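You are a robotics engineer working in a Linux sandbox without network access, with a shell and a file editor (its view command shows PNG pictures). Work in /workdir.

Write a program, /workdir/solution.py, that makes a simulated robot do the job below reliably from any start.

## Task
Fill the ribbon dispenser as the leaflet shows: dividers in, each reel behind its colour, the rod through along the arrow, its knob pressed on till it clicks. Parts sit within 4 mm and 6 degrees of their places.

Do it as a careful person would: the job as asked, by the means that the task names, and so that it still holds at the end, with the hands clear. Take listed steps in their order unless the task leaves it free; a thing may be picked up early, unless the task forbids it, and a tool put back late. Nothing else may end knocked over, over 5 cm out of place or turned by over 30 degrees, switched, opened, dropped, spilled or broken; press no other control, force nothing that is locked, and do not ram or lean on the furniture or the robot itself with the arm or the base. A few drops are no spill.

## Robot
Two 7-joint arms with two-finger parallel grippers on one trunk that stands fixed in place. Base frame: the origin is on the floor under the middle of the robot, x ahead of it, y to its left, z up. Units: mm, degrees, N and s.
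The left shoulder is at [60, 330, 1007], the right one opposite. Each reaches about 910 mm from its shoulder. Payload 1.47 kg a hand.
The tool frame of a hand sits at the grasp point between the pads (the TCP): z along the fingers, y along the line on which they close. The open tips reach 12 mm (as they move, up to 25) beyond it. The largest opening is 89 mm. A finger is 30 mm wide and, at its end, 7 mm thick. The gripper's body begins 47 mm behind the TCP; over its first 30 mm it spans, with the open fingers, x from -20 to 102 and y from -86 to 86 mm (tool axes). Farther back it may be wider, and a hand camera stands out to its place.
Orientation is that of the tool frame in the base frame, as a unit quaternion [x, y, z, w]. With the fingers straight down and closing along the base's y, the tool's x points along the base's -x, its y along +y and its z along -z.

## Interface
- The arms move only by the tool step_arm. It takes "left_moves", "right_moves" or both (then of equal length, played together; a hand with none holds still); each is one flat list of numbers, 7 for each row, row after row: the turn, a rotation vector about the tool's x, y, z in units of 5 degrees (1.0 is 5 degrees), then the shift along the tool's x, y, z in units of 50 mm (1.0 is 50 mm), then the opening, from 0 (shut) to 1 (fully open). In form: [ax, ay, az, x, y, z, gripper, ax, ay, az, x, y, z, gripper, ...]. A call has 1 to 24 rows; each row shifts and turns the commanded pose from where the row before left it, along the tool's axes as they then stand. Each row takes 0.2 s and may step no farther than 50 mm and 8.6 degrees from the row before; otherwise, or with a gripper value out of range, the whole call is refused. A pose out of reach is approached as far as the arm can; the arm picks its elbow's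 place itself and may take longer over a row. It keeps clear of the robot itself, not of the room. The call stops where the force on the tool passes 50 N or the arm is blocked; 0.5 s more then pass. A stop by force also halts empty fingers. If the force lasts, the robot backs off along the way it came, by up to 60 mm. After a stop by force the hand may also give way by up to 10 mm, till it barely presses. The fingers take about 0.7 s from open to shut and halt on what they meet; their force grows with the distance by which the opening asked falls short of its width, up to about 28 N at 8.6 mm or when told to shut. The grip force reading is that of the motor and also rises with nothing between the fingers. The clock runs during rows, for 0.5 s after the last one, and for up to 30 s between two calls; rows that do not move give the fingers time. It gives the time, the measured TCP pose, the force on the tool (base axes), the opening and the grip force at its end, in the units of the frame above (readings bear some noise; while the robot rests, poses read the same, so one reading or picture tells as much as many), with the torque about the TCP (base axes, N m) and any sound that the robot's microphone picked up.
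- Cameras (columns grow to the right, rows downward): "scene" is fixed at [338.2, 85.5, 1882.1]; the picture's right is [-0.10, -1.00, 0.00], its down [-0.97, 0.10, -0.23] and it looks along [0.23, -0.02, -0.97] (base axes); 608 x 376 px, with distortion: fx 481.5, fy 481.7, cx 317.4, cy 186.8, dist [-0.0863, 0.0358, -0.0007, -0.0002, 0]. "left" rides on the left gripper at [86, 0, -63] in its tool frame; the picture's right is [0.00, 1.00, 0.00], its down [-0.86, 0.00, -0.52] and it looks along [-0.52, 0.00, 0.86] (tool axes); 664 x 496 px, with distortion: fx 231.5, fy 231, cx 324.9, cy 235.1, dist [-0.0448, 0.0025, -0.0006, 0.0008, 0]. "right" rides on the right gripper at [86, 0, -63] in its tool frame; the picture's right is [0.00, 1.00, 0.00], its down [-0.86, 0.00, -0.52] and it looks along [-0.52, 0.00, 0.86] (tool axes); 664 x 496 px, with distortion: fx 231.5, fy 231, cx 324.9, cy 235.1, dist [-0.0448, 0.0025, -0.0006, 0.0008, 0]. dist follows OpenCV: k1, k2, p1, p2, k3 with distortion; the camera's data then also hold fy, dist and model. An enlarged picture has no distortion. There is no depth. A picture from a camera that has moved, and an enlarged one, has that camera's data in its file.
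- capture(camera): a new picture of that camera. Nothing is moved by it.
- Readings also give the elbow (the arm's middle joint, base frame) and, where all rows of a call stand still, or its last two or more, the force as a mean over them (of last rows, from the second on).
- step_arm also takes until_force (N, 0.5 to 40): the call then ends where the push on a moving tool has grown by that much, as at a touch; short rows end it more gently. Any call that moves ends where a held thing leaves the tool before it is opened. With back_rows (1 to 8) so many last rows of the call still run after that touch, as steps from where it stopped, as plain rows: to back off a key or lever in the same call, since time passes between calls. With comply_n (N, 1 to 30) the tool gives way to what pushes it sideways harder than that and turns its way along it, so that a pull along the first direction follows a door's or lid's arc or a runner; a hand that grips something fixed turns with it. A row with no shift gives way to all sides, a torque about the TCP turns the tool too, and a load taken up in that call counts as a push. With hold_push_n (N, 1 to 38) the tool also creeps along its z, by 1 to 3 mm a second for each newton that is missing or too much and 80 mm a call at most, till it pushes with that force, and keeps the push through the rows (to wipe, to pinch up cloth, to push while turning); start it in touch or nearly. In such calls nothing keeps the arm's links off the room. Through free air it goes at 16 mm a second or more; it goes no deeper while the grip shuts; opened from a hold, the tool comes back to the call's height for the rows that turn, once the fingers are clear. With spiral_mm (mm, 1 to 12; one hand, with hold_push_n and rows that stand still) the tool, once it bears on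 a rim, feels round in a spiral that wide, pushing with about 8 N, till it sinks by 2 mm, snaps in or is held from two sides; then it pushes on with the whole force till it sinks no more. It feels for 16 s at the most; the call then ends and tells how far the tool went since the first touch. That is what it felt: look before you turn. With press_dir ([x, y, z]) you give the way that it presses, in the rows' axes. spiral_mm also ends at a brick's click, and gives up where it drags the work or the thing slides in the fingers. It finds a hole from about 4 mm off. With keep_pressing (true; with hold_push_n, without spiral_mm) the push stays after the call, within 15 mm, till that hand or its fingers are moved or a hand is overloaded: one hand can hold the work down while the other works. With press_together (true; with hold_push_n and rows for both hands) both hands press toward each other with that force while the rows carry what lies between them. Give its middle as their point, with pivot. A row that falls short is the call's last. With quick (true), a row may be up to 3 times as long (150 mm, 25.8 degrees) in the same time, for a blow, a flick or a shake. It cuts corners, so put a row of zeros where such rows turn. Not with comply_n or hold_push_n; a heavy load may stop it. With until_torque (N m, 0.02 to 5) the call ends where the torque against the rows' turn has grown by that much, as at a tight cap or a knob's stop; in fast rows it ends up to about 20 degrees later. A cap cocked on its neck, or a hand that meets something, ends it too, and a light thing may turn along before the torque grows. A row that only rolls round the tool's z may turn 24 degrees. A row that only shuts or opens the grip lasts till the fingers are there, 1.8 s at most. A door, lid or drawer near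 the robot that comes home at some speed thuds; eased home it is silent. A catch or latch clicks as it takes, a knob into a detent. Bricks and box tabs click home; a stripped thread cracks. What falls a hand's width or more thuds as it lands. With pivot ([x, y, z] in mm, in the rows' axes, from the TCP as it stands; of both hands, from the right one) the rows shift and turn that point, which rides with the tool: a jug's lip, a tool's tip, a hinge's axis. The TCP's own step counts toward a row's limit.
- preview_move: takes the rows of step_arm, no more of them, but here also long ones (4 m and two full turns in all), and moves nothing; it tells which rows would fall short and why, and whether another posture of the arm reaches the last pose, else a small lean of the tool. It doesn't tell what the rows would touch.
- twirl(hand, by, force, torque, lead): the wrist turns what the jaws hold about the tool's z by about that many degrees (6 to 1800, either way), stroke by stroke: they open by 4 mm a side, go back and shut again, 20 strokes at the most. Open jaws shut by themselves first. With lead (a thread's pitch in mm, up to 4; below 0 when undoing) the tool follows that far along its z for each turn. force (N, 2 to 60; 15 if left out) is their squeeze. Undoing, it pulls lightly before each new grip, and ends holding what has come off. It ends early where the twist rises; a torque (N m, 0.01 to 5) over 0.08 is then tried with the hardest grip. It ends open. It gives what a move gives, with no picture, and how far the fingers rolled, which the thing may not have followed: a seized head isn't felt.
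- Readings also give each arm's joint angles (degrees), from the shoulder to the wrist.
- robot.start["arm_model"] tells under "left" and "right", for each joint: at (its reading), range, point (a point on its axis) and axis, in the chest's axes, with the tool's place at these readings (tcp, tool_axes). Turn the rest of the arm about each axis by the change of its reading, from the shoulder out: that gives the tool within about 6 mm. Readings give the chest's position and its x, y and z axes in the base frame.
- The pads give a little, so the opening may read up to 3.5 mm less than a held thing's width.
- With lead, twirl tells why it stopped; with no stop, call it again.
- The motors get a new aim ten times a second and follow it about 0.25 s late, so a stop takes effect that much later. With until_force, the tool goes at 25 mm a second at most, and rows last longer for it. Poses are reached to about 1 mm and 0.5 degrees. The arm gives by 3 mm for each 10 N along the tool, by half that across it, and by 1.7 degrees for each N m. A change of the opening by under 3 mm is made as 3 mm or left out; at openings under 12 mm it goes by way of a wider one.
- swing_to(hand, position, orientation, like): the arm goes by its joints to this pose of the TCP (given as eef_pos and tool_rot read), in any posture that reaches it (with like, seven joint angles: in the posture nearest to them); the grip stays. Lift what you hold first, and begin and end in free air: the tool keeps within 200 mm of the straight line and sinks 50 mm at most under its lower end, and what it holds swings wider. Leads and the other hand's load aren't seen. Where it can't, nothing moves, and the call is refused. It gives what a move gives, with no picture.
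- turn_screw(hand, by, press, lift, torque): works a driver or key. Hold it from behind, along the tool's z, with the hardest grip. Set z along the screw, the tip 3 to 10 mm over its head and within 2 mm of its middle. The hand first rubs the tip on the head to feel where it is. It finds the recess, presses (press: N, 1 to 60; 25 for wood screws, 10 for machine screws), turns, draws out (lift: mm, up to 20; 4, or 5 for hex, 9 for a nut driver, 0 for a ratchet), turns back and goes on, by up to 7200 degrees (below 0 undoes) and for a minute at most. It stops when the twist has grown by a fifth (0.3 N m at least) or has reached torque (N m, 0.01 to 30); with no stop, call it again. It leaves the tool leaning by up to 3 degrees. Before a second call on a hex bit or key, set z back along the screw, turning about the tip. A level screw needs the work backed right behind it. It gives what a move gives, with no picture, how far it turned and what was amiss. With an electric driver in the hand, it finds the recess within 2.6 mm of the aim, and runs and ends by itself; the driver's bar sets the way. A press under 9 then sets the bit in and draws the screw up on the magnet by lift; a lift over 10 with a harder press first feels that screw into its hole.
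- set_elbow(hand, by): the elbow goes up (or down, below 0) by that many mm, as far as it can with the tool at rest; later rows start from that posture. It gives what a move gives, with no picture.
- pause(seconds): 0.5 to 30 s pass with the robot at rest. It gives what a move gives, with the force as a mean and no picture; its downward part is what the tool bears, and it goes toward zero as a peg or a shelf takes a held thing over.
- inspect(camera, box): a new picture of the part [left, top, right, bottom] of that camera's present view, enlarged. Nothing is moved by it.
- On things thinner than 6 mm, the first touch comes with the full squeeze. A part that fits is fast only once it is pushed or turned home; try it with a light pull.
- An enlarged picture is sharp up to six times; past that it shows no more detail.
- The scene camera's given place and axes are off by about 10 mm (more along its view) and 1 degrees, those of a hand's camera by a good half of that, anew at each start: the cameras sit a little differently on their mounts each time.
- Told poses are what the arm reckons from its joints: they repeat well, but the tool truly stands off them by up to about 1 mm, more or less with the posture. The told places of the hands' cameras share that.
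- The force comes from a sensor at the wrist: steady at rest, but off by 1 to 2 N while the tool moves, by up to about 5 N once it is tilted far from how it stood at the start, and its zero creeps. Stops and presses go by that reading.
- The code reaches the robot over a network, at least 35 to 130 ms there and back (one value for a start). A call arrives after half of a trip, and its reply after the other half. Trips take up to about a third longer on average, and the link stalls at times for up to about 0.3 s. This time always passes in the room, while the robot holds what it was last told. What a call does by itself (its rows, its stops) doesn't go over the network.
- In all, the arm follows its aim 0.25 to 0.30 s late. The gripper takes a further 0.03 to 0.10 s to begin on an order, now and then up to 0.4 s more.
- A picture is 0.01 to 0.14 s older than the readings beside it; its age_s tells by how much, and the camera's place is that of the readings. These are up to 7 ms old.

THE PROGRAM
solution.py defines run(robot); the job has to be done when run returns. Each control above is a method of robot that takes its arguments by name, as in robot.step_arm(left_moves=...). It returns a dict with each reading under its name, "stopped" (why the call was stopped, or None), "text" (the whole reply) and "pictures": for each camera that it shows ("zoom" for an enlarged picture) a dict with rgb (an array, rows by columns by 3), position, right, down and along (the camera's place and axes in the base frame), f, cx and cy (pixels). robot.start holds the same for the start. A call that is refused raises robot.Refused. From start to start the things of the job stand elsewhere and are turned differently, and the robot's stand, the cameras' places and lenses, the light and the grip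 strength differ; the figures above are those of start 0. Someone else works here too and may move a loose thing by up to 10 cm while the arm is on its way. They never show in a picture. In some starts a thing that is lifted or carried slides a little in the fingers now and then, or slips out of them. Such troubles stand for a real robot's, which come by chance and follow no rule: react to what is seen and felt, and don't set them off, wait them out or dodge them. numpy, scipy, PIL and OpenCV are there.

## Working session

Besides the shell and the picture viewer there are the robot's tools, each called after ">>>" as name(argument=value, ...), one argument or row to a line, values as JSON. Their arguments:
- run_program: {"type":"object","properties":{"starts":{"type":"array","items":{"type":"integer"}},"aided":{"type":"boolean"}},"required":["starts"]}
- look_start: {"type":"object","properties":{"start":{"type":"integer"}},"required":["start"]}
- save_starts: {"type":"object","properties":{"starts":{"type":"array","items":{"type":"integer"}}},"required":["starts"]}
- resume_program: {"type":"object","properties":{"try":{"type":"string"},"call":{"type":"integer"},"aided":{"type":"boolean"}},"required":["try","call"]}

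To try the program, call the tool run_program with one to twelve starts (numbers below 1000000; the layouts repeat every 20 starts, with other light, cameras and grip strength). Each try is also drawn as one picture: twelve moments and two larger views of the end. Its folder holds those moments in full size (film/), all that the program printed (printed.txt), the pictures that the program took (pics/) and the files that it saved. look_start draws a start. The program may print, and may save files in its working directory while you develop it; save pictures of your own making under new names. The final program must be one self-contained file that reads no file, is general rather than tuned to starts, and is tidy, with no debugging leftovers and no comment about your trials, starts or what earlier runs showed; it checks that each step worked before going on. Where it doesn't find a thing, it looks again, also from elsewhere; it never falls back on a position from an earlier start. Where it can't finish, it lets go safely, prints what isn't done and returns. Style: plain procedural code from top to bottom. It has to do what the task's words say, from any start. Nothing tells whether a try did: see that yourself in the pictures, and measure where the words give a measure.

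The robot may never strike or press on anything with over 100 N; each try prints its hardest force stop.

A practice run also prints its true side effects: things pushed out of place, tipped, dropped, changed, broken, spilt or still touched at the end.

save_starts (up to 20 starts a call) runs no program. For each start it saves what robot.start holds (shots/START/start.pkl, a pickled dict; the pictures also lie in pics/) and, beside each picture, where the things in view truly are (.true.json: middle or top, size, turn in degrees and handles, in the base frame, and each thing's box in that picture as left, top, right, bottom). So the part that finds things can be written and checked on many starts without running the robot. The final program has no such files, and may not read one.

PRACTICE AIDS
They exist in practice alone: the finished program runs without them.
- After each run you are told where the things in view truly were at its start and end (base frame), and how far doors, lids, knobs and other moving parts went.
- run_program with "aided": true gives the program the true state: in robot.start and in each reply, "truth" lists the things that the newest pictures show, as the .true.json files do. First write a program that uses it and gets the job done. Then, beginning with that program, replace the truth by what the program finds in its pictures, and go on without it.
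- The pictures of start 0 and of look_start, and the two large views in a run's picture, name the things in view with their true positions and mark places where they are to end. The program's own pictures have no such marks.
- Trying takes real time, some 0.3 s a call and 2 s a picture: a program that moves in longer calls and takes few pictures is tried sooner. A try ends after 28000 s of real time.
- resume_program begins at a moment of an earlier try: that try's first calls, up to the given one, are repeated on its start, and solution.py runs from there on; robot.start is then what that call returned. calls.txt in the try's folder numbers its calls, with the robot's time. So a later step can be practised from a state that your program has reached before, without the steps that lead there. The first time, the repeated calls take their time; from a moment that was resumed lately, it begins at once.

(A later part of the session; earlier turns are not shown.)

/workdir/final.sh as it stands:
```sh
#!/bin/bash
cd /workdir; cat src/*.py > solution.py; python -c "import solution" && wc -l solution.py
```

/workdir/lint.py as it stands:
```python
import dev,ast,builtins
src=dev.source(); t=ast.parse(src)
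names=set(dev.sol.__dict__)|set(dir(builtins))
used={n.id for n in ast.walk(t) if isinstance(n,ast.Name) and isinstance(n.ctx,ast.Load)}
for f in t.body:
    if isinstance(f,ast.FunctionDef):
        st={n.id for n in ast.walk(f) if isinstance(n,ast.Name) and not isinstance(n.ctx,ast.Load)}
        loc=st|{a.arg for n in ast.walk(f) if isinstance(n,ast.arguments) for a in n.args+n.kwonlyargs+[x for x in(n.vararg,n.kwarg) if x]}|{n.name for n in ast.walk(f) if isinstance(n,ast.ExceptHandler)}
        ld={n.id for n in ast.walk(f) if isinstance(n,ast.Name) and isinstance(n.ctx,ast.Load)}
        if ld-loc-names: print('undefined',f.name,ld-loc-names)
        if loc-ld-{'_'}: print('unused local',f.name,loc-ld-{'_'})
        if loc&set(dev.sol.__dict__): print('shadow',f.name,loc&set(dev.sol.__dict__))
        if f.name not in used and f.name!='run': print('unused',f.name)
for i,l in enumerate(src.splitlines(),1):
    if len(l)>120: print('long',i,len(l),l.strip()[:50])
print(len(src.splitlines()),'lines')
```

```bash
cd /workdir && cat src/d_find.py
```

```text
# ---------------------------------------------------------------- finding things

# For each kind of part: which hand puts it in, with which grip on what width; its width across, its play in the seat
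# and how far from there along the rod's line it comes free; the ways in which it may lie about; how else it can be
# pinched (the middle, closing along y, the width and how far the tips go past it), and be put on the mat.
KINDS = {
    "divider": {"shape": DIVIDER, "colour": "brown", "hand": "left", "grip": grasp((0, 0, -6), 90, 15, 4),
                "width": 4, "across": 61.8, "play": (2, 1, 1, 1, 2, 1), "entry": 0,
                "tilts": (0, 90, 25, 45, 65), "spins": (0, 90, 180, 270), "step": 15, "patch": (10, 18, 0.12),
                "pinches": ((pose((0, 0, -6)), 61.8, 3), (pose((0, 0, -3), (0, 0, 90)), 4, 0),
                            (pose((0, 0, -3), (90, 0, 0)), 46, 3)),
                "rests": ((0, 0, 0), (0, 90, 0), (0, -90, 0), (90, 0, 0), (-90, 0, 0))},
    "reel": {"shape": REEL, "hand": "right", "grip": grasp((0, 0, -8.5), 180, 0, 52),
             "width": 52, "across": 52, "play": (3, 1, 1, 0, 3, 4), "entry": 0,
             "tilts": (0, 90, 22, 45, 68), "spins": (0,), "step": 15, "patch": (10, 18, 0.12),
             "pinches": ((pose(), 52, 11), (pose(turn=(0, 0, 90)), 20, 3)),
             "rests": ((0, 0, 0), (0, 90, 0), (0, -90, 0))},
    "rod": {"shape": ROD, "colour": "timber", "hand": "left", "grip": grasp((-7, 0, -8), 180, 0, 22),
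            "width": 22, "across": 22, "play": (3, 0.5, 0.5, 0, 0.2, 0.2), "entry": -ROD_LENGTH - 25,
            "tilts": (0,), "spins": (0,), "step": 3, "patch": (5, 10, 0.6), "pinches": (), "rests": ()},
    "knob": {"shape": KNOB, "colour": "brown", "hand": "right", "grip": grasp((8, 0, -5.3), 180, 15, 22),
             "width": 22, "across": 22, "play": (3, 0.5, 0.5, 0, 1, 1), "entry": 24,
             "tilts": (0, 90, 45), "spins": (0,), "step": 15, "patch": (5, 13, 0.5),
             "pinches": ((pose(), 22, 5),), "rests": ((0, 0, 0), (0, 90, 0), (0, -90, 0))},
    "frame": {"shape": FRAME, "colour": "frame", "width": 74, "tilts": (0,), "spins": (0,), "step": 4,
              "patch": (30, 90, 0.12)}}
CELL = 4
GRID = np.stack(np.meshgrid(np.arange(100, 1000, CELL), np.arange(-900, 900, CELL), indexing="ij"), -1)


def new_part(name, kind, x, y, **more):
    """A part with its seat along the frame, and the place across the table where the search for it begins."""
    near = np.array([STATE["front"] + 170, y])
    return {**KINDS[kind], "name": name, "kind": kind, "seat": pose((x, 0, 0)), "near": near, **more}


def cells(points):
    index = np.round((points[..., :2] - GRID[0, 0]) / CELL).astype(int)
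    return tuple(np.moveaxis(np.clip(index, 0, np.array(GRID.shape[:2]) - 1), -1, 0))


def over_frame(points, margin):
    """Which points lie over the frame, or that near to it."""
    local = (points[..., :2] - STATE["frame"][:2, 3]) @ STATE["frame"][:2, :2]
    return (abs(local) < (HALF + margin, 37 + margin)).all(-1)


def in_line(margin):
    """The cells of the table over which the rod comes in and the knob is put on."""
    local = apply(inv(STATE["workplace"]), np.dstack([GRID, np.full(GRID.shape[:2], STATE["table"])]))
    return (abs(local[..., 1]) < margin) & (-HALF - ROD_LENGTH - 80 < local[..., 0]) & (local[..., 0] < HALF + 60)


def assembly(but=None):
    """The shapes and poses of the frame and of what sits in it, and of what the hands hold."""
    things = [(part, STATE["frame"] @ part["seat"]) for part in STATE["seated"].values()]
    things += [(part, tool(hand) @ held) for hand, (part, held) in STATE["held"].items()]
    return [(part["shape"], at) for part, at in things if part["name"] != but]


def overlook(hand, y, box=(90, 0, 574, 363)):
    """Look down on the table. Note by the colours how high things stand: mat, tray floor, rims and racks, or parts."""
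    park(OTHER[hand])
    travel(hand, aimed((STATE["front"] + 120, y, STATE["table"] + 280), 0, 15), 89)
    view = look(hand, box=box)
    points = np.dstack([GRID, np.full(GRID.shape[:2], STATE["table"])])
    pixels = project(view, points)
    seen = ((pixels > 20) & (pixels < view["size"] - 20)).all(2)
    for shape, at in view["hidden by"]:
        seen[seen] = ~blocked(shape, apply(inv(at), points[seen]), apply(inv(at), view["camera"][:3, 3]))
    tall = cv2.GaussianBlur(np.max([tint(view, colour) for colour in ("brown", *RIBBONS)], axis=0), (0, 0), 2)
    low = np.float32(np.select([tint(view, "mat") > 0.5, view["hsv"][..., 1] < 0.18], [0, 3], 29))
    STATE["heights"][seen] = np.where(sample(tall, pixels) > 0.3, 62, cv2.medianBlur(sample(low, pixels), 3))[seen]
    return view


def survey():
    """Find the table's front edge, its end at the wall, and the foot of the leaflet; look again if little was seen."""
    mat = np.zeros(GRID.shape[:2], bool)
    for _ in range(3):
        for hand in HANDS:
            overlook(hand, SIDE[hand] * 230, (0, 0, 664, 496))
            mat |= cv2.morphologyEx(np.uint8(STATE["heights"] < 1), cv2.MORPH_OPEN, np.ones((3, 3), np.uint8)) > 0
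        STATE["heights"] = np.where(mat, 0, np.maximum(STATE["heights"], 3))
        x, y = GRID[mat].T
        if (abs(y) < 150).sum() < 200:
            raise RuntimeError("the mat is not to be seen")
        ends = [x[y == line].max() for line in np.unique(y[abs(y) < 150])]
        STATE.update(front=np.percentile(x, 0.5) - 15, wall=np.percentile(y, 99.5), back=np.percentile(ends, 30))
        if STATE["back"] > STATE["front"] + 320:
            break


def guesses(view, part):
    """For each patch of the part's colour on the table, the poses whose silhouettes suit it best.
    The rod is looked for by its brown head; what has fallen into the frame comes first."""
    image = tint(view, part["colour"]).copy()
    for shape, at in assembly(part["name"]) if part["kind"] != "frame" else ():
        if shape is not FRAME:
            image[silhouette(view, shape, at, 0, view["size"]) > 0] = 0
    sign = {"frame": tint(view, "timber"), "rod": image * tint(view, "brown")}.get(part["kind"], image)
    blur, reach, least = part["patch"]
    heat = cv2.GaussianBlur(sign, (0, 0), blur)
    peaks = np.argwhere((heat == cv2.dilate(heat, np.ones((2 * blur + 1,) * 2, np.uint8))) & (heat > least))
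    turns = [pose(turn=(0, 0, yaw)) @ pose(turn=(0, tilt, 0)) @ pose(turn=(spin, 0, 0))
             for tilt in part["tilts"] for spin in part["spins"] for yaw in range(0, 360, part["step"])]
    turns = [shifted(m, (0, 0, STATE["table"] + 3 - lowest(part["shape"], m))) for m in turns]
    found = []
    for x, y, _ in on_level(view, peaks[:, ::-1], STATE["table"] + 25):
        if STATE["front"] < x < STATE["back"] + 20 and y < STATE["wall"]:
            tried = [likeness(view, image, part["shape"], shifted(m, (x, y, 0)), reach) for m in turns]
            tried.sort(key=lambda t: -t[0] - 0.08 * rests(t[1]))
            if tried[0][0] > 0.35:
                poses = [at for score, at in tried if score > 0.6 * tried[0][0]]
                stray = part["kind"] != "frame" and over_frame(poses[0][:3, 3], 0)
                found.append((tried[0][0] + 0.4 * stray - norm(part["near"] - (x, y)) / 600, poses))
    return [poses for _, poses in sorted(found, key=lambda f: -f[0])]


def rests(at, within=3):
    """Whether a part stands upright or lies flat, rather than leans."""
    return max(at[2, 2], abs(at[2, 0])) > np.cos(np.radians(within))


def doubt(part, at, level):
    """The freedom of a fit, in the part's axes. What rests on something keeps near its height and stays level."""
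    if part["kind"] == "rod":
        return level, level, level / 2, 0, 3, level / 2
    if not rests(at):
        return np.full(6, level)
    upward = abs(at[2, :3])
    return (*level - (level - 2.5) * upward, *0.5 + level * 0.7 * upward)


def hiders(part, at):
    """What may hide a part: the assembly, and the rack of a standing divider."""
    return assembly(part["name"]) + [(RACK, at)] * int(part["kind"] == "divider" and at[2, 2] > 0.95)


def judge(views, part, guess):
    """Fit a guess to the views. Gives the pose and a score that is high where all of it is seen and makes sense."""
    at, share = fit([(view, part["shape"]) for view in views], guess, doubt(part, guess, 12), part["colour"],
                    (8,) + COARSE, hiders(part, guess))
    pixels = project(views[0], apply(at, part["shape"]["edges"][:, :3]))
    share *= min(1, 0.3 + ((pixels > 0) & (pixels < views[0]["size"])).all(1).mean())
    if part["kind"] == "rod":
        head = silhouette(views[0], KNOB, at @ pose((-9, 0, 0)), 0, views[0]["size"]) > 0
        share *= min(1, 1.4 * tint(views[0], "brown")[head].sum() / max(head.sum(), 1))
    possible = -6 < lowest(part["shape"], at) - STATE["table"] < 70 and (rests(guess) or not rests(at, 6))
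    return at, possible * (share + 0.1 * rests(guess))


def recognise(views, part, poses):
    """Judge the best few unlike poses, then others around the winner: nearer or farther, slid along, or turned."""
    chosen = []
    for at in poses:
        if len(chosen) < 6 and all(abs(at[:3, 0] @ m[:3, 0]) < 0.95 or abs(at[:3, 2] @ m[:3, 2]) < 0.9 for m in chosen):
            chosen.append(at)
    at, score = max((judge(views, part, guess) for guess in chosen), key=lambda f: f[1])
    for _ in range(3 if len(views) > 1 else 1):
        if score > 0.97 or score < 0.3:
            break
        tries = [shifted(at, d * unit((views[0]["camera"] - at)[:3, 3])) for d in (-7, 7, 14)]
        if part["kind"] == "frame":
            tries = [at @ pose((x, 0, 0)) for x in (-13, 13, -26, 26, -39, 39)]
        elif part["rests"] and (score < 0.75 or not rests(at)):
            tries += [at @ pose(turn=turn) for turn in np.vstack([np.eye(3), -np.eye(3)]) * 20]
        better = max((judge(views, part, guess) for guess in tries), key=lambda f: f[1])
        if better[1] < score + 0.02:
            break
        at, score = better
    return at, score


def review(view, part, at):
    """Fit a part again to a close view. It has to be where it was found; what leans needs the earlier views too."""
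    others = hiders(part, at)
    alone, share = fit([(view, part["shape"])], at, doubt(part, at, 4), part["colour"], COARSE[1:], others)
    if rests(at):
        return alone, share
    sights = [(v, part["shape"]) for v in (view, *part["views"])]
    return fit(sights, at, doubt(part, at, 4), part["colour"], COARSE[2:], others)[0], share


def find(part):
    """Search the table for a part, beginning where it should be, and see it from two sides."""
    places = part["near"][1] + np.array([0, 170, -170, 340, -340, 510, -510, 700, -700])
    for y in dict.fromkeys(np.clip(places, -600, STATE["wall"] - 130)):
        hand = "left" if y > 0 else "right"
        for poses in guesses(overlook(hand, y), part)[:4]:
            views = [look(hand, part["shape"], poses[0], 25)]
            at, share = recognise(views, part, poses)
            if share < 0.45:
                continue
            seen_from = views[0]["camera"][1, 3] - at[1, 3]
            aside = at[1, 3] + 95 * (-np.sign(seen_from) if abs(seen_from) > 40 else SIDE[hand])
            aside = aside if aside < STATE["wall"] - 110 else at[1, 3] - 95
            move(hand, aimed((STATE["front"] + 100, aside, STATE["table"] + 190), 0, 15))
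            views.append(look(hand, part["shape"], at, 25))
            at, share = recognise(views, part, [at] + poses)
            if share > 0.62:
                part.update(near=at[:2, 3], views=views)
                return at
            overlook(hand, y)
    raise RuntimeError(f"the {part['name']} is not to be found")


def fit_frame(views, spreads=COARSE):
    freedom = (4, 4, 1, 0.15, 0.15, 3) if spreads is COARSE else (1, 1, 1, 0.15, 0.15, 0.5)
    return fit([(view, FRAME) for view in views], STATE["frame"], freedom, "frame", spreads, assembly("frame"))


def locate_frame(hand):
    """Fit the frame where it was last seen; it has to be there still."""
    view = look(hand, FRAME, STATE["frame"], 28)
    tries = [STATE["frame"] @ pose((x, 0, 0)) for x in (0, -7, 7, -15, 15)]
    at, share = best_fit([(view, FRAME)], tries, (4, 4, 1, 0.15, 0.15, 3), "frame", assembly("frame"))
    if share < 0.5:
        raise RuntimeError("the frame is not where it was")
    STATE["frame"] = at
    return view


def witness(hand, shape, at):
    """A close picture by the free hand, its camera placed by the frame so that it agrees with the other arm's."""
    frame = STATE["frame"]
    views = [locate_frame(hand), look(hand, shape, at, 22)]
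    offset = frame @ inv(fit_frame(views, FINE)[0])
    if norm(apply(offset, frame[:3, 3]) - frame[:3, 3]) > 5:
        raise RuntimeError("the two cameras see the frame at different places")
    STATE["frame"] = frame
    return [{**view, "camera": offset @ view["camera"]} for view in views]


def vantages(target, ways, distance):
    """Each hand and tool pose from which the target can be seen in one of these ways: heading, slope and upward."""
    places = [viewpoint(target, heading, slope, distance, upward) for heading, slope, upward in ways]
    hands = [next((hand for hand in (HANDS if m[1, 3] > 0 else HANDS[::-1]) if reaches(hand, m)), None) for m in places]
    return [(hand, m) for hand, m in zip(hands, places) if hand and not snags(m, 89, STATE["heights"]) + failures(m)]


def read_label():
    """Read the frame's -y side. Gives the colours along its x and which way the arrow points, or None."""
    heading = bearing(STATE["frame"][:3, 1])
    ways = ((heading, 45, 15), (heading + 180, -46, 33), (heading + 180, -36, 30), (heading, 35, 15))
    for hand, place in vantages(apply(STATE["frame"], (0, -37, -20)), ways, 230)[:2]:
        park(OTHER[hand])
        travel(hand, place, 89)
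        view = locate_frame(hand)
        spots = np.array([(x, -37, z) for x in (-8, -4, 0, 4, 8) for z in (-22, -20, -18)])
        pixels = project(view, apply(STATE["frame"], spots + np.outer(BAYS, (1, 0, 0))[:, None]))
        rgb = np.median(sample(view["rgb"], pixels), axis=1)
        hue, saturation, _ = cv2.cvtColor(rgb[None], cv2.COLOR_RGB2HSV)[0].T
        misses = abs(wrap(hue[:, None] - [COLOURS[colour][0] for colour in RIBBONS]))
        order = linear_sum_assignment(misses ** 2)[1]
        if misses[range(6), order].max() > 20 or saturation.min() < 0.25:
            continue
        spots = np.array([(x, -37, z) for z in np.arange(-35, -26, 0.5) for x in (37, 38, 39, 40, 41)])
        ends = sample(view["hsv"], project(view, apply(STATE["frame"], [spots * (k, 1, 1) for k in (1, -1)])))[..., 2]
        ink = 1 - ends.mean(1) / np.percentile(ends, 90, axis=1)
        if abs(ink[0] - ink[1]) > 0.06:
            return [RIBBONS[i] for i in order], np.sign(ink[0] - ink[1])
    return None


def face_hole(part, at):
    """Look at the ends of the lying knob, as far as a camera gets to them, and turn its pose so the hole is at -x."""
    if abs(at[2, 0]) > 0.6:
        return at
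    votes = []
    for sign, end in ((1, at), (-1, at @ ABOUT)):
        ways = [(bearing(end[:3, 0]) + turn, slope, upward) for turn, slope, upward in
                ((0, 40, 5), (180, -38, 30), (25, 40, 5), (-25, 40, 5), (0, 28, 5), (135, -40, 30), (225, -40, 30))]
        for hand, place in vantages(at[:3, 3], ways, 220)[:1]:
            park(OTHER[hand])
            travel(hand, place, 89)
            view = look(hand, KNOB, end, 15)
            end, share = fit([(view, KNOB)], end, (4, 4, 3, 0, 2, 6), "brown", COARSE, assembly(part["name"]))
            rings = [[(-9.5, r * np.cos(a), r * np.sin(a)) for a in np.linspace(0, np.pi, 9)] for r in (2.5, 7.2)]
            middle, ring = np.median(sample(view["hsv"], project(view, apply(end, rings)))[..., 2], axis=1)
            votes += [sign * (0.72 - middle / ring)] * (share > 0.4)
    if not votes:
        raise RuntimeError("the knob's ends are not to be seen")
    return at if sum(votes) > 0 else at @ ABOUT
```

```bash
cd /workdir && cat src/f_steps.py src/z_run.py; cat dev.py devrun.py lg.sh res.py
```

```text
# ---------------------------------------------------------------- the steps of the job

def find_frame():
    """Search for the frame; its x stays at the end that it was nearer to."""
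    part = new_part("frame", "frame", 0, STATE["frame"][1, 3])
    at = find(part)
    at = at if at[:3, 0] @ STATE["frame"][:3, 0] > 0 else at @ ABOUT
    STATE["frame"], STATE["seated"]["frame"] = pose(at[:3, 3], (0, 0, bearing(at[:3, 0]))), part


def workplace(rod):
    """Where the frame is filled: between the trays, arrow to the right, its line passing beside the rod's forks."""
    room = (STATE["heights"] < 1) | over_frame(GRID, 20)
    band = room[abs(GRID[:, 0, 0] - STATE["front"] - 190) < 110].mean(0) > 0.75
    walls, y = GRID[0, ~band, 1], STATE["frame"][1, 3]
    middle = (walls[walls > y].min() + walls[walls < y].max()) / 2
    places = [pose((rod[0, 3] + x, middle + y, STATE["table"] + AXIS), (0, 0, -90))
              for x in (50, -55) for y in (0, -10, 10)]
    ends = [(KINDS[kind], pose((x, 0, 50))) for kind, x in (("divider", SLOTS[-1]), ("reel", BAYS[0]))]
    return min(places, key=lambda at: max(605, *(stretch(kind["hand"], at @ end @ kind["grip"]) for kind, end in ends)))


def move_frame(goal):
    """Grip the frame across, lift it just over the trays' rims, bring it to the goal and turn it there."""
    frame, part = STATE["frame"], STATE["seated"]["frame"]
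    choices = [(hand, grasp((x, 0, -24), heading, 0, 74)) for x in (0, -25, 25, -50, 50, -75, 75)
               for hand in HANDS for heading in (0, 180)]
    for hand, grip in sorted(choices, key=lambda c: abs(c[1][0, 3]) + stretch(c[0], frame @ c[1]) / 20):
        first, last = twist(hand, frame @ grip), twist(hand, goal @ grip)
        if abs(last - first) < 215 and abs(first) < 170 and all(reaches(hand, m @ grip) for m in (frame, goal)):
            break
    else:
        raise RuntimeError("no hand reaches the frame")
    park(OTHER[hand])
    travel(hand, shifted(frame @ grip, (0, 0, 130)), 89)
    locate_frame(hand)
    frame = STATE["frame"]
    go(hand, shifted(frame @ grip, (0, 0, 50)), rest=1)
    if not move(hand, frame @ grip, step=10, until_force=5) or abs(jaws(hand, 0) - 74) > 3:
        raise RuntimeError("the fingers did not shut on the frame")
    STATE["held"][hand] = (part, inv(grip))
    lifted = shifted(frame, (0, 0, 18))
    steer(hand, lifted, shifted(lifted, (*(goal - frame)[:2, 3], 0)), shifted(goal, (0, 0, 18)), step=16)
    steer(hand, shifted(aim(hand) @ inv(grip), (0, 0, -19)), step=4, until_force=4)
    frame = tool(hand) @ inv(grip)
    STATE["frame"] = pose((*frame[:2, 3], goal[2, 3]), (0, 0, bearing(frame[:3, 0])))
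    release(hand, 15)


def prepare():
    """Read the label and bring the frame to where it is filled. Gives the colours along the arrow."""
    survey()
    rod = find(new_part("rod", "rod", 0, 250))
    find_frame()
    if STATE["frame"][0, 1] < 0:
        STATE["frame"] = STATE["frame"] @ ABOUT
    STATE["workplace"] = workplace(rod)
    STATE["middle"] = STATE["workplace"][1, 3]
    label = read_label()
    if label is None:
        STATE["frame"] = STATE["frame"] @ ABOUT
        move_frame(STATE["workplace"])
        label = read_label()
    if label is None:
        raise RuntimeError("the label can't be read")
    colours, arrow = label
    STATE["table"] = STATE["frame"][2, 3] - AXIS
    if arrow < 0:
        STATE["frame"] = STATE["frame"] @ ABOUT
    return colours[::int(arrow)]


def overview(hand):
    """See the whole frame from this hand's side; search for it if it is gone, and bring it back to its place."""
    for _ in range(5):
        try:
            off = inv(STATE["workplace"]) @ STATE["frame"]
            if norm(off[:2, 3]) > 30 or abs(off[1, 3]) > 12 or abs(bearing(off[:3, 0])) > 4:
                move_frame(STATE["workplace"])
            park(OTHER[hand])
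            travel(hand, viewpoint(STATE["frame"][:3, 3], -90 * SIDE[hand], 25, 270, 18), 89)
            before, view = STATE["frame"], locate_frame(hand)
            if norm((STATE["frame"] - before)[:3, 3]) < 8:
                return view
        except RuntimeError as trouble:
            let_go(trouble)
            find_frame()
    raise RuntimeError("the frame does not stay in its place")


def check(hand, parts):
    """Look at the frame. A part counts as seated once it sits true in its place, and until it is plainly gone."""
    view = overview(hand)
    for part in parts:
        seat = STATE["frame"] @ part["seat"]
        at, share = fit([(view, part["shape"])], seat, part["play"], part["colour"], COARSE[1:], assembly(part["name"]))
        off = inv(seat) @ at
        if share > 0.42 and abs(off[0, 3]) < 3.2 and norm(off[1:3, 3]) < 5 and off[0, 0] > np.cos(np.radians(5.5)):
            if part["kind"] != "knob" or STATE["clicked"]:
                STATE["seated"][part["name"]] = part
        elif share < 0.32 and not STATE["threaded"]:
            STATE["seated"].pop(part["name"], None)


def insert_divider(part):
    """The left hand lowers it into its slot while the right one watches how it sits in the fingers."""
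    fetch(part)
    carry("left", STATE["frame"] @ part["seat"])
    travel("right", viewpoint(apply(STATE["frame"] @ part["seat"], (0, 0, 20)), 90, 50, 230), 89)
    for shifts in ((0, 0.7, -0.7), (0, 1.2, -1.2)):
        steer("left", STATE["frame"] @ part["seat"] @ pose((0, 0, 28)), step=10, until_force=3)
        views = [locate_frame("left"), look("left", DIVIDER, STATE["frame"] @ part["seat"], 25)]
        STATE["frame"] = fit_frame(views, FINE)[0]
        regard("left", witness("right", DIVIDER, tool("left") @ STATE["held"]["left"][1])[1:])
        seat = STATE["frame"] @ part["seat"]
        for x in shifts:
            steer("left", seat @ pose((x, 0, 20)), step=5, rest=1)
            steer("left", seat @ pose((x, 0, -1)), step=3, until_force=3)
            if (inv(seat) @ tool("left") @ STATE["held"]["left"][1])[2, 3] < 7:
                return release("left", 16)
    raise RuntimeError(f"the {part['name']} does not go into its slot")


def insert_reel(part):
    """The right hand sets it between the dividers, where the fingers have only a little room."""
    fetch(part)
    carry("right", STATE["frame"] @ part["seat"])
    at, share = fit_frame([look("right", FRAME, STATE["frame"])])
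    if share < 0.45 or abs((inv(STATE["frame"]) @ at)[1, 3]) > 3:
        raise RuntimeError("the frame is not where it was")
    seat = STATE["frame"] @ part["seat"]
    for height in (50, 34):
        go("right", seat @ pose((0, 0, height)) @ part["grip"], step=8, until_force=4)
    regard("right")
    slid = (part["grip"] @ STATE["held"]["right"][1])[:3, 3]
    steer("right", seat @ pose((slid[0] - np.clip(slid[0], -1, 1), 0, -1)), step=4, until_force=3)
    if (inv(seat) @ tool("right") @ STATE["held"]["right"][1])[2, 3] > 7:
        raise RuntimeError(f"the {part['name']} does not go down between the dividers")
    release("right", 11)


def rod_line(depth):
    """The rod's pose with its tip so far into the frame."""
    return STATE["frame"] @ pose((depth - HALF - ROD_LENGTH, 0, 0))


def clear_line(knob):
    """Lay the knob aside if it lies where the rod and the hand on it have to pass."""
    for _ in range(3):
        at = find(knob)
        x, y, _ = apply(inv(STATE["frame"]), at[:3, 3])
        if abs(y) > 42 or not -HALF - ROD_LENGTH - 80 < x < 0:
            return
        pick(knob, at, passing_grips(knob, face_hole(knob, at)))
    raise RuntimeError("the knob stays in the rod's way")


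def start_rod(part):
    """The left hand threads the rod most of the way; the right one watches its tip, then that the frame stays put."""
    fetch(part)
    carry("left", rod_line(-25))
    for heights in ((35, 0), (0,), (0,), (0,)):
        for height in heights:
            if not steer("left", shifted(rod_line(-25), (0, 0, height)), step=8, until_force=3):
                raise RuntimeError("the rod met something before the frame")
            views, tip = [], apply(rod_line(-25), (ROD_LENGTH, 0, height))
            for heading, slope in ((65, 15), (50, 45)):
                places = [viewpoint(tip, heading + turn, slope, 240) for turn in (0, 6, 12, 18)]
                travel("right", max(places, key=lambda m: reaches("right", m)), 89)
                views += witness("right", REEL, pose(tip))
            regard("left", views)
        travel("right", viewpoint(STATE["frame"][:3, 3], 90, 35, 290, 18))
        line, first = rod_line(0), watch_frame(STATE["frame"])
        seen, offset = first, STATE["frame"] @ inv(first)
        steer("left", line @ pose((-6, 0, 0)), step=8)
        for depth in (12, 50, 90, 130, 170, 205):
            there = steer("left", line @ pose((depth, 0, 0)), step=8, until_force=5)
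            before, seen = seen, watch_frame(seen)
            if not there or norm((seen - before)[:3, 3]) > 7:
                break
        STATE["frame"] = offset @ seen
        if (inv(rod_line(0)) @ tool("left") @ STATE["held"]["left"][1])[0, 3] > 150:
            STATE["threaded"] = True
            return release("left", 16)
        steer("left", rod_line(-25), step=10)
        STATE["frame"] = offset @ watch_frame(seen)
    raise RuntimeError("the rod does not go through")


def watch_frame(before):
    """The frame as the right camera sees it now; the rod may have pushed or pulled it along."""
    view = look("right", FRAME, before, 40)
    tries = [before @ pose((x, 0, 0)) for x in (0, 8, -8, 16, -16, 24, 32, 40)]
    at, share = best_fit([(view, FRAME)], tries, (4, 4, 1, 0.15, 0.15, 3), "frame", assembly("frame"))
    return at if share > 0.5 else before


def behind_head(depth):
    """The tool pose at which the shut left fingers just touch the rod's head."""
    return rod_line(depth) @ grasp((-18 - 15, 0, -9), 180, 0, 0)


def insert_rod(part):
    """Thread the rod, then push it home with shut fingers, so that it finds the last hole by itself."""
    if not STATE["threaded"]:
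        clear_line(part["knob"])
        start_rod(part)
        overview("left")
    travel("left", shifted(behind_head(135), (0, 0, 50)), 0)
    go("left", behind_head(135), step=10, until_force=4)
    move("left", behind_head(ROD_LENGTH + 0.5), step=8, until_force=6)
    move("left", shifted(aim("left"), (0, 10, 0)), shifted(aim("left"), (0, 10, 70)), step=15)


def press_knob(part):
    """The right hand presses the knob on till it snaps, against the left one behind the rod's head."""
    fetch(part)
    carry("right", STATE["frame"] @ part["seat"] @ pose((24, 0, 0)))
    travel("left", shifted(behind_head(ROD_LENGTH - 8), (0, 0, 50)), 0)
    go("left", behind_head(ROD_LENGTH - 8), behind_head(ROD_LENGTH), step=8)
    steer("right", STATE["frame"] @ part["seat"] @ pose((24, 0, 0)), step=8, until_force=3)
    for _ in range(3):
        locate_frame("right")
        regard("right")
        seat, STATE["heard"] = STATE["frame"] @ part["seat"], ""
        idle = reading("right", "ft_force")[1]
        steer("right", seat @ pose((18, 0, 0)), step=5, rest=1)
        for gap in range(3, -30, -3):
            steer("right", seat @ pose((gap, 0, 0)), step=2, until_force=25)
            if "snap" in STATE["heard"] or abs(reading("right", "ft_force")[1] - idle) > 26:
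                break
        if "snap" in STATE["heard"]:
            STATE["clicked"] = True
            move("left", behind_head(ROD_LENGTH - 25), step=4)
            travelled = (inv(seat) @ tool("right") @ STATE["held"]["right"][1])[0, 3]
            STATE["frame"] = STATE["frame"] @ pose((travelled, 0, 0))
            return release("right", 16)
        steer("right", seat @ pose((24, 0, 0)), step=5)
        steer("right", seat @ pose((24, 0, 0)))
    raise RuntimeError("the knob does not click")


def begin(robot):
    STATE.clear()
    STATE.update(robot=robot, reading=dict(robot.start), heard="", table=740.0, front=380, middle=0, seated={}, held={},
                 failed=[], threaded=False, clicked=False, frame=pose((500, 0, 776), (0, 0, -90)),
                 heights=np.full(GRID.shape[:2], 62.0), opening={hand: 1.0 for hand in HANDS},
                 mount={hand: MOUNT for hand in HANDS}, white={hand: np.ones(3, np.float32) for hand in HANDS})
    STATE.update(aim={hand: tool(hand) for hand in HANDS}, workplace=STATE["frame"])


def persist(step, *arguments):
    """Do a step; after a trouble, let go and begin it anew."""
    for _ in range(6):
        try:
            return step(*arguments)
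        except RuntimeError as trouble:
            let_go(trouble)
    raise RuntimeError("too many troubles")


def install(part, parts):
    """Put the part in, and look whether it and those before it sit in their places."""
    steps = {"divider": insert_divider, "reel": insert_reel, "rod": insert_rod, "knob": press_knob}
    try:
        steps[part["kind"]](part)
    except RuntimeError as trouble:
        let_go(trouble)
    persist(check, part["hand"], parts)


def run(robot):
    begin(robot)
    parts, tries = [], []
    try:
        for hand in HANDS:
            park(OTHER[hand])
            persist(calibrate, hand)
        colours = persist(prepare)
        left, right = STATE["middle"] + 260, STATE["middle"] - 270
        parts += [new_part(f"divider {n}", "divider", x, left) for n, x in enumerate(SLOTS[::-1], 1)]
        parts += [new_part(f"{colour} reel", "reel", x, right, colour=colour) for colour, x in zip(colours, BAYS)]
        knob = new_part("knob", "knob", HALF + 10.5, left)
        parts += [new_part("rod", "rod", -HALF, left, knob=knob), knob]
        persist(overview, "left")
        while missing := [index for index, part in enumerate(parts) if part["name"] not in STATE["seated"]]:
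            tries.append(missing[0])
            if tries.count(missing[0]) > 8:
                raise RuntimeError(f"the {parts[missing[0]]['name']} does not go into its place")
            install(parts[missing[0]], parts[:max(tries) + 1])
        print("The dispenser is filled.")
    except RuntimeError as trouble:
        undone = [part["name"] for part in parts if part["name"] not in STATE["seated"]] or ["everything"]
        print(f"Stopped: {trouble}. Not done: {', '.join(undone)}.")
    try:
        let_go()
    except RuntimeError as trouble:
        print(f"The hands are not clear: {trouble}.")
"""development helpers: loads src/*.py into one namespace"""
import glob,pickle,sys,time,types,os,linecache
from mont import mont
def source(): return ''.join(open(f).read() for f in sorted(glob.glob('/workdir/src/*.py')))
sol=types.ModuleType('sol'); _s=source(); linecache.cache['sol']=(len(_s),None,_s.splitlines(True),'sol'); exec(compile(_s,'sol','exec'),sol.__dict__)
globals().update({k:v for k,v in sol.__dict__.items() if not k.startswith('__')})
np.set_printoptions(precision=2,suppress=True,linewidth=200)
def overlay(v,items,scale=1):
    a=np.clip(v['rgb'],0,255).astype(np.uint8)[...,::-1].copy()
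    if scale!=1: a=cv2.resize(a,None,fx=scale,fy=scale,interpolation=cv2.INTER_CUBIC)
    for s,M,*o in items:
        P,u,n,out=sol.seen_edges(v,s,M,list(o[0] if o else [])+list(v.get('hidden by',[])))
        for p,m,k in zip(u,n,out):
            t=m[::-1]*[1,-1]*1.5; p=(p+.5)*scale-.5
            cv2.line(a,tuple(((p-t)*16).astype(int)),tuple(((p+t)*16).astype(int)),(255,0,255) if k else (255,255,0),1,cv2.LINE_AA,4)
    return a
def fmt(M): return '[%.1f %.1f %.1f|%.1f %.1f %.1f]'%(*M[:3,3],*Rotation.from_matrix(M[:3,:3]).as_euler('xyz',degrees=True))
def fmte(M): return '[%.2f %.2f %.2f|%.2f %.2f %.2f]'%(*M[:3,3],*turn_of(M))
D={'n':0,'fit':0,'truth':[],'f':None,'views':{}}
def log(*a):
    if D['f'] is None: D['f']=open('log.txt','w',buffering=1); print(os.getcwd(),file=D['f'])
    print(*a,file=D['f'])
def name_of(s): return next((k for k in('FRAME','DIVIDER','REEL','ROD','KNOB') if getattr(sol,k) is s),'shape')
def caller():
    return next(sys._getframe(k).f_code.co_name for k in range(3,9) if sys._getframe(k).f_code.co_name not in('go','steer','f','jaws','move'))
def hook():
    import warnings; warnings.simplefilter('ignore'); cv2.setNumThreads(1)
    o=dict(sol.__dict__); os.makedirs('ov',exist_ok=True)
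    import json,random
    INJ=json.load(open('/workdir/inject.json')) if os.path.exists('/workdir/inject.json') else {}
    def inject(kw):
        st=[f.f_code.co_name for f,_ in __import__('traceback').walk_stack(None)]
        hand=next(k[:-6] for k in kw if k.endswith('_moves'))
        if 'carry' not in st or hand not in sol.STATE['held'] or 'let_go' in st: return False
        if 'rng' not in D: D['rng']=random.Random(str(sol.STATE['robot'].start['right_eef_pos'])+str(INJ.get('seed'))); D['drops']={}
        kind=sol.STATE['held'][hand][0]['kind']; rows=np.reshape(kw[hand+'_moves'],(-1,7)); R=D['rng']
        if D['drops'].get(kind,0)>=INJ.get('max',1) or R.random()>INJ.get(kind,0)*(INJ.get('lift',1) if 'lift' in st else INJ.get('carry',1)): return False
        k=len(rows) if 'lift' in st or R.random()<INJ.get('end',.5) else R.randint(2,len(rows)); D['drops'][kind]=D['drops'].get(kind,0)+1
        w=min((reading(hand,'gripper_width')+R.uniform(9,14))/89,1)
        o['call']('step_arm',**{hand+'_moves':rows[:k].ravel().tolist()}); D['n']+=1
        kw[hand+'_moves']=[0,0,0,0,0,0,w]*3+[0]*21; log('INJECT',kind,'lift' if 'lift' in st else 'carry',D['n']+1); print('(injected drop: %s)'%kind); return True
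    def call(name,**kw):
        hit=name=='step_arm' and INJ and inject(kw)
        r=o['call'](name,**kw); D['n']+=1
        if hit: r['stopped']='injected'
        if r.get('truth') is not None and r.get('pictures'): 
            D['truth']=r['truth']; K=D.setdefault('known',[])
            for t in r['truth']:
                same=[k for k in K if k[0]==t['name']]; c=np.array(t['centre']); row=[t['name'],c,t.get('yaw'),t.get('tilt')]
                k=min(same,key=lambda k:norm(k[1]-c)) if same else None
                if k is None or norm(k[1]-c)>4:
                    if k is not None and 'divider' not in t['name']: K[:]=[u for u in K if u is not k]
                    K.append(row); log('   TRUE',D['n'],t['name'],t['centre'],t.get('yaw'),t.get('tilt'),'new' if k is None else 'was %s'%k[1])
        if r.get('stopped') or 'sound' in r.get('text','').lower() or 'heard' in r.get('text','').lower(): log('   ! call',D['n'],r.get('stopped'),[l for l in r['text'].splitlines() if 'sound' in l.lower() or 'heard' in l.lower()])
        return r
    def move(hand,*goals,**kw):
        ok=o['move'](hand,*goals,**kw); M=tool(hand); j=reading(hand,'joint angles')
        e=''
        if goals: e='err %s %s'%(M[:3,3]-goals[-1][:3,3],turn_of(M@inv(goals[-1])))
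        log(' c%d %s %s:'%(D['n'],caller(),hand[0]),M[:3,3].round(1),'h%.0f'%wrap(heading_of(M)),e,'w',reading(hand,'gripper_width'),'F',reading(hand,'ft_force'),'j',np.round(j).astype(int),'' if ok else 'STOP')
        return ok
    def look(hand,*a,**kw):
        v=o['look'](hand,*a,**kw); v['n']=D['n']; v['truth']=D['truth']; v['hand']=hand
        pickle.dump({**v,'rgb':cv2.imencode('.png',np.clip(v['rgb'],0,255).round().astype(np.uint8))[1],'hsv':None,'tints':{},'state':{k:STATE.get(k) for k in('front','back','wall','table','frame','middle','workplace')},'seated':[(p['name'],p['kind'],p['seat']) for p in STATE['seated'].values()],'tool':tool(hand),'w':reading(hand,'gripper_width')},open('ov/%03d.pkl'%D['n'],'wb'))
        return v
    def fit(sights,at,freedom,colour,spreads,others=()):
        M,q=o['fit'](sights,at,freedom,colour,spreads,others); who=sys._getframe(1).f_code.co_name
        who=sys._getframe(2).f_code.co_name if who in('<genexpr>','fit_frame') else who
        if who in('best_fit','recognise'): return M,q
        if who=='check': D.setdefault('chk',[]).append('%.2f/%.1f'%(q,norm((inv(at)@M)[:3,3]))); return M,q
        return report(who,sights,at,colour,others,M,q)
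    def best_fit(sights,guesses,freedom,colour,others=()):
        M,q=o['best_fit'](sights,guesses,freedom,colour,others); return report(sys._getframe(1).f_code.co_name,sights,guesses[0],colour,others,M,q)
    def recognise(views,part,poses):
        M,q=o['recognise'](views,part,poses); return report('recognise',[(v,part['shape']) for v in views],poses[0],part['colour'],sol.assembly(part['name']),M,q)
    def report(who,sights,at,colour,others,M,q):
        D['fit']+=1; nm=name_of(sights[0][1])
        key={'FRAME':'frame','DIVIDER':'divider','REEL':colour+' satin','ROD':'ribbon rod','KNOB':'knob'}.get(nm,'?')
        c=apply(M,[(0,0,-8) if nm=='FRAME' else (0,0,-3) if nm=='DIVIDER' else (118.5,0,0) if nm=='ROD' else (0,0,0)])[0]
        T=sorted([t for t in sights[-1][0].get('truth') or [] if key in t['name']],key=lambda t:norm(t['centre']-c))
        log(' fit%d %s %s pics %s q%.2f'%(D['fit'],who,nm,[v['n'] for v,_ in sights],q),fmt(M),'moved',fmte(inv(at)@M),('vs truth %s yaw %s tilt %s'%((c-T[0]['centre']).round(1),T[0].get('yaw'),T[0].get('tilt'))) if T else '')
        for v,s in sights: cv2.imwrite('ov/f%03d_%03d.jpg'%(D['fit'],v['n']),overlay(v,[(s,M,others)]))
        return M,q
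    sol.call,sol.move,sol.look,sol.fit,sol.best_fit,sol.recognise=call,move,look,fit,best_fit,recognise
    def loud(*a): print(*a); log('PRINT',*a)
    sol.print=loud
    def traced(n):
        def f(*a,**k):
            if n==INJ.get('stop'): print('(dev stop)'); raise KeyboardInterrupt
            log('>>',n,*[x['name'] if isinstance(x,dict) and 'name' in x else x for x in a if isinstance(x,(str,dict))]); r=o[n](*a,**k)
            if n=='read_label': log('<<',n,r)
            if n=='check': log('<< check',len(STATE['seated'])-1,*D.pop('chk',[]))
            if n=='survey': log('<<',[(k,round(STATE[k])) for k in('front','back','wall')])
            if n in('workplace','free_spot','find','face_hole'): log('<<',n,None if r is None else fmt(r))
            return r
        return f
    for n in('survey','find','read_label','workplace','move_frame','check','insert_divider','insert_reel','insert_rod','clear_line','take','free_spot','put_down','let_go','face_hole','start_rod','press_knob'): setattr(sol,n,traced(n))
    globals().update(call=call,move=move,look=look,fit=fit)
def loadview(run,n):
    v=pickle.load(open('%s/ov/%03d.pkl'%(run,n),'rb')); v['rgb']=cv2.imdecode(v['rgb'],1).astype(np.float32)
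    v['hsv']=cv2.cvtColor(cv2.GaussianBlur(v['rgb'],(0,0),.9)/255,cv2.COLOR_RGB2HSV); v['size']=np.array(v['rgb'].shape[1::-1]); return v
import sys; sys.path.insert(0,'/workdir')
import dev; dev.hook()
def run(robot):
    try: dev.sol.run(robot)
    except KeyboardInterrupt: pass
#!/bin/bash
# lg.sh RUN START FROM TO : compact log
awk "/$3/,/${4:-ZZZZ}/" /workdir/runs/$(printf %03d $1)_start$2/log.txt | grep -v -E '^ c[0-9]+ (travel|calibrate|release) ' | sed 's/the force on the tool changed.*got/F/; s/ j \[.*\]//; s/\] \[[^]]*\] w/] w/; s/ moved \[[^]]*\]//; s/ vs truth/ vs/; s/  */ /g' | cut -c1-${W:-170}
"""summary of a run from the logs"""
import sys,glob,re
for d in sorted(glob.glob('/workdir/runs/%03d_*'%int(sys.argv[1])),key=lambda d:int(d.split('start')[1])):
    L=open(d+'/log.txt').read()
    print(d.split('_')[1],open(d+'/calls.txt').read().splitlines()[-1].split()[:2],re.findall(r'PRINT (.*)',L))
```

```bash
cd /workdir && mv inject.json inject_off.json && ./final.sh && python lint.py
```

```text
1441 solution.py
1441 lines
```

>>> run_program(
  starts=[22,25,27,28],
)

```text
start 22: the program ran to its end; ended at 851 s after 514 calls; force stops 0; side effects: none; picture: runs/019_start22/film.png
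truly, at the start (base frame, mm): dispenser frame middle [521.0, 53.0, 768.0], turned -1.0 degrees; ribbon divider middle [587.0, 426.0, 768.0], turned -90.0 degrees; ribbon divider middle [587.0, 378.0, 768.0], turned -90.0 degrees; ribbon divider middle [587.0, 330.0, 768.0], turned -90.0 degrees; ribbon divider middle [587.0, 282.0, 768.0], turned -90.0 degrees; ribbon divider middle [587.0, 234.0, 768.0], turned -90.0 degrees; blue satin reel middle [557.0, -259.0, 771.0], turned -180.0 degrees; yellow satin reel middle [447.0, -335.0, 771.0], turned -180.0 degrees; red satin reel middle [447.0, -185.0, 771.0], turned -180.0 degrees; green satin reel middle [557.0, -184.0, 771.0], turned -180.0 degrees; purple satin reel middle [557.0, -334.0, 771.0], turned -180.0 degrees; orange satin reel middle [447.0, -260.0, 771.0], turned -180.0 degrees; ribbon rod middle [494.0, 330.0, 763.0], turned 0.0 degrees; rod end knob middle [435.0, 290.0, 762.0], turned -82.0 degrees; white reel tray middle [517.0, -260.0, 746.0], turned -90.0 degrees; pink parts tray middle [535.0, 330.0, 752.0], turned -90.0 degrees
truly, at the end (base frame, mm): dispenser frame middle [543.0, 38.0, 768.0], turned -90.0 degrees; ribbon divider middle [544.0, 114.0, 773.0], turned -90.0 degrees; ribbon divider middle [543.0, 76.0, 773.0], turned -90.0 degrees; ribbon divider middle [542.0, -38.0, 773.0], turned -90.0 degrees; ribbon divider middle [543.0, 0.0, 773.0], turned -90.0 degrees; ribbon divider middle [543.0, 38.0, 773.0], turned -90.0 degrees; blue satin reel middle [545.0, 134.0, 776.0], turned 180.0 degrees; yellow satin reel middle [543.0, 94.0, 776.0], turned 0.0 degrees; red satin reel middle [542.0, 57.0, 776.0], turned 0.0 degrees; green satin reel middle [543.0, 18.0, 776.0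], turned 0.0 degrees; purple satin reel middle [543.0, -20.0, 776.0], turned 0.0 degrees; orange satin reel middle [541.0, -59.0, 776.0], turned 0.0 degrees; ribbon rod middle [542.0, 41.0, 775.0], turned 0.0 degrees; rod end knob middle [541.0, -92.0, 775.0], turned 179.0 degrees; pink parts tray middle [535.0, 331.0, 752.0], turned -90.0 degrees; white reel tray middle [516.0, -259.0, 746.0], turned -90.0 degrees
The dispenser is filled.

start 25: the program ran to its end; ended at 873 s after 520 calls; force stops 0; side effects: none; picture: runs/019_start25/film.png
truly, at the start (base frame, mm): dispenser frame middle [461.0, -109.0, 768.0], turned -173.0 degrees; ribbon divider middle [537.0, 276.0, 768.0], turned -90.0 degrees; ribbon divider middle [537.0, 228.0, 768.0], turned -90.0 degrees; ribbon divider middle [537.0, 180.0, 768.0], turned -90.0 degrees; ribbon divider middle [537.0, 132.0, 768.0], turned -90.0 degrees; ribbon divider middle [537.0, 84.0, 768.0], turned -90.0 degrees; blue satin reel middle [509.0, -401.0, 771.0], turned 176.0 degrees; yellow satin reel middle [395.0, -468.0, 771.0], turned 176.0 degrees; red satin reel middle [405.0, -319.0, 771.0], turned 176.0 degrees; green satin reel middle [514.0, -326.0, 771.0], turned 176.0 degrees; purple satin reel middle [504.0, -476.0, 771.0], turned 176.0 degrees; orange satin reel middle [400.0, -393.0, 771.0], turned 176.0 degrees; ribbon rod middle [444.0, 180.0, 763.0], turned 0.0 degrees; rod end knob middle [385.0, 140.0, 762.0], turned -82.0 degrees; pink parts tray middle [485.0, 180.0, 752.0], turned -90.0 degrees; white reel tray middle [470.0, -398.0, 746.0], turned -94.0 degrees
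truly, at the end (base frame, mm): dispenser frame middle [495.0, -107.0, 768.0], turned -90.0 degrees; ribbon divider middle [495.0, -31.0, 773.0], turned -90.0 degrees; ribbon divider middle [495.0, -144.0, 773.0], turned -90.0 degrees; ribbon divider middle [494.0, -183.0, 773.0], turned -90.0 degrees; ribbon divider middle [495.0, -69.0, 773.0], turned -90.0 degrees; ribbon divider middle [495.0, -106.0, 773.0], turned -90.0 degrees; blue satin reel middle [496.0, -12.0, 776.0], turned 180.0 degrees; yellow satin reel middle [495.0, -49.0, 776.0], turned 0.0 degrees; red satin reel middle [495.0, -88.0, 776.0], turned 180.0 degrees; green satin reel middle [495.0, -126.0, 776.0], turned 0.0 degrees; purple satin reel middle [495.0, -164.0, 776.0], turned 0.0 degrees; orange satin reel middle [495.0, -201.0, 776.0], turned 0.0 degrees; ribbon rod middle [494.0, -104.0, 775.0], turned 0.0 degrees; rod end knob middle [494.0, -237.0, 775.0], turned 0.0 degrees; white reel tray middle [471.0, -398.0, 746.0], turned -94.0 degrees; pink parts tray middle [485.0, 179.0, 752.0], turned -90.0 degrees
The dispenser is filled.

start 27: the program ran to its end; ended at 1085 s after 643 calls; force stops 0; side effects: none; picture: runs/019_start27/film.png
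truly, at the start (base frame, mm): dispenser frame middle [638.0, -136.0, 768.0], turned -31.0 degrees; ribbon divider middle [737.0, 276.0, 768.0], turned -90.0 degrees; ribbon divider middle [737.0, 228.0, 768.0], turned -90.0 degrees; ribbon divider middle [737.0, 180.0, 768.0], turned -90.0 degrees; ribbon divider middle [737.0, 132.0, 768.0], turned -90.0 degrees; ribbon divider middle [737.0, 84.0, 768.0], turned -90.0 degrees; blue satin reel middle [732.0, -396.0, 771.0], turned -179.0 degrees; yellow satin reel middle [624.0, -473.0, 771.0], turned -179.0 degrees; red satin reel middle [620.0, -323.0, 771.0], turned -179.0 degrees; green satin reel middle [730.0, -321.0, 771.0], turned -179.0 degrees; purple satin reel middle [734.0, -471.0, 771.0], turned -179.0 degrees; orange satin reel middle [622.0, -398.0, 771.0], turned -179.0 degrees; ribbon rod middle [644.0, 180.0, 763.0], turned 0.0 degrees; rod end knob middle [585.0, 140.0, 762.0], turned -82.0 degrees; pink parts tray middle [685.0, 180.0, 752.0], turned -90.0 degrees; white reel tray middle [692.0, -397.0, 746.0], turned -89.0 degrees
truly, at the end (base frame, mm): dispenser frame middle [586.0, -88.0, 768.0], turned -90.0 degrees; ribbon divider middle [587.0, -50.0, 773.0], turned -90.0 degrees; ribbon divider middle [587.0, -164.0, 773.0], turned -90.0 degrees; ribbon divider middle [586.0, -12.0, 773.0], turned -90.0 degrees; ribbon divider middle [586.0, -88.0, 773.0], turned -90.0 degrees; ribbon divider middle [586.0, -126.0, 773.0], turned -90.0 degrees; blue satin reel middle [586.0, 6.0, 776.0], turned 180.0 degrees; yellow satin reel middle [587.0, -31.0, 776.0], turned 179.0 degrees; red satin reel middle [587.0, -70.0, 776.0], turned 180.0 degrees; green satin reel middle [587.0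, -107.0, 776.0], turned 180.0 degrees; purple satin reel middle [587.0, -145.0, 776.0], turned 180.0 degrees; orange satin reel middle [588.0, -184.0, 776.0], turned 180.0 degrees; ribbon rod middle [586.0, -86.0, 775.0], turned 0.0 degrees; rod end knob middle [585.0, -218.0, 775.0], turned 0.0 degrees; white reel tray middle [692.0, -397.0, 746.0], turned -89.0 degrees; pink parts tray middle [685.0, 180.0, 752.0], turned -90.0 degrees
Trouble: the knob slipped out.
The dispenser is filled.

start 28: the program ran to its end; ended at 934 s after 551 calls; force stops 0; side effects: none; picture: runs/019_start28/film.png
truly, at the start (base frame, mm): dispenser frame middle [574.0, -89.0, 768.0], turned -10.0 degrees; ribbon divider middle [687.0, 326.0, 768.0], turned -90.0 degrees; ribbon divider middle [687.0, 278.0, 768.0], turned -90.0 degrees; ribbon divider middle [687.0, 230.0, 768.0], turned -90.0 degrees; ribbon divider middle [687.0, 182.0, 768.0], turned -90.0 degrees; ribbon divider middle [687.0, 134.0, 768.0], turned -90.0 degrees; blue satin reel middle [674.0, -339.0, 771.0], turned -180.0 degrees; yellow satin reel middle [564.0, -414.0, 771.0], turned -180.0 degrees; red satin reel middle [564.0, -264.0, 771.0], turned -180.0 degrees; green satin reel middle [674.0, -264.0, 771.0], turned -180.0 degrees; purple satin reel middle [674.0, -414.0, 771.0], turned -180.0 degrees; orange satin reel middle [564.0, -339.0, 771.0], turned -180.0 degrees; ribbon rod middle [594.0, 230.0, 763.0], turned 0.0 degrees; rod end knob middle [535.0, 190.0, 762.0], turned -82.0 degrees; pink parts tray middle [635.0, 230.0, 752.0], turned -90.0 degrees
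truly, at the end (base frame, mm): dispenser frame middle [538.0, -43.0, 768.0], turned -90.0 degrees; ribbon divider middle [538.0, 34.0, 773.0], turned -90.0 degrees; ribbon divider middle [538.0, -81.0, 773.0], turned -90.0 degrees; ribbon divider middle [537.0, -42.0, 773.0], turned -90.0 degrees; ribbon divider middle [537.0, -5.0, 773.0], turned -90.0 degrees; ribbon divider middle [538.0, -118.0, 773.0], turned -90.0 degrees; blue satin reel middle [536.0, 52.0, 776.0], turned 0.0 degrees; yellow satin reel middle [537.0, 14.0, 776.0], turned 0.0 degrees; red satin reel middle [537.0, -23.0, 776.0], turned 0.0 degrees; green satin reel middle [538.0, -62.0, 776.0], turned 0.0 degrees; purple satin reel middle [537.0, -101.0, 776.0], turned 0.0 degrees; orange satin reel middle [538.0, -138.0, 776.0], turned 0.0 degrees; ribbon rod middle [537.0, -40.0, 775.0], turned 0.0 degrees; rod end knob middle [537.0, -173.0, 775.0], turned 0.0 degrees; white reel tray middle [635.0, -339.0, 746.0], turned -90.0 degrees; pink parts tray middle [635.0, 230.0, 752.0], turned -90.0 degrees
The dispenser is filled.
```

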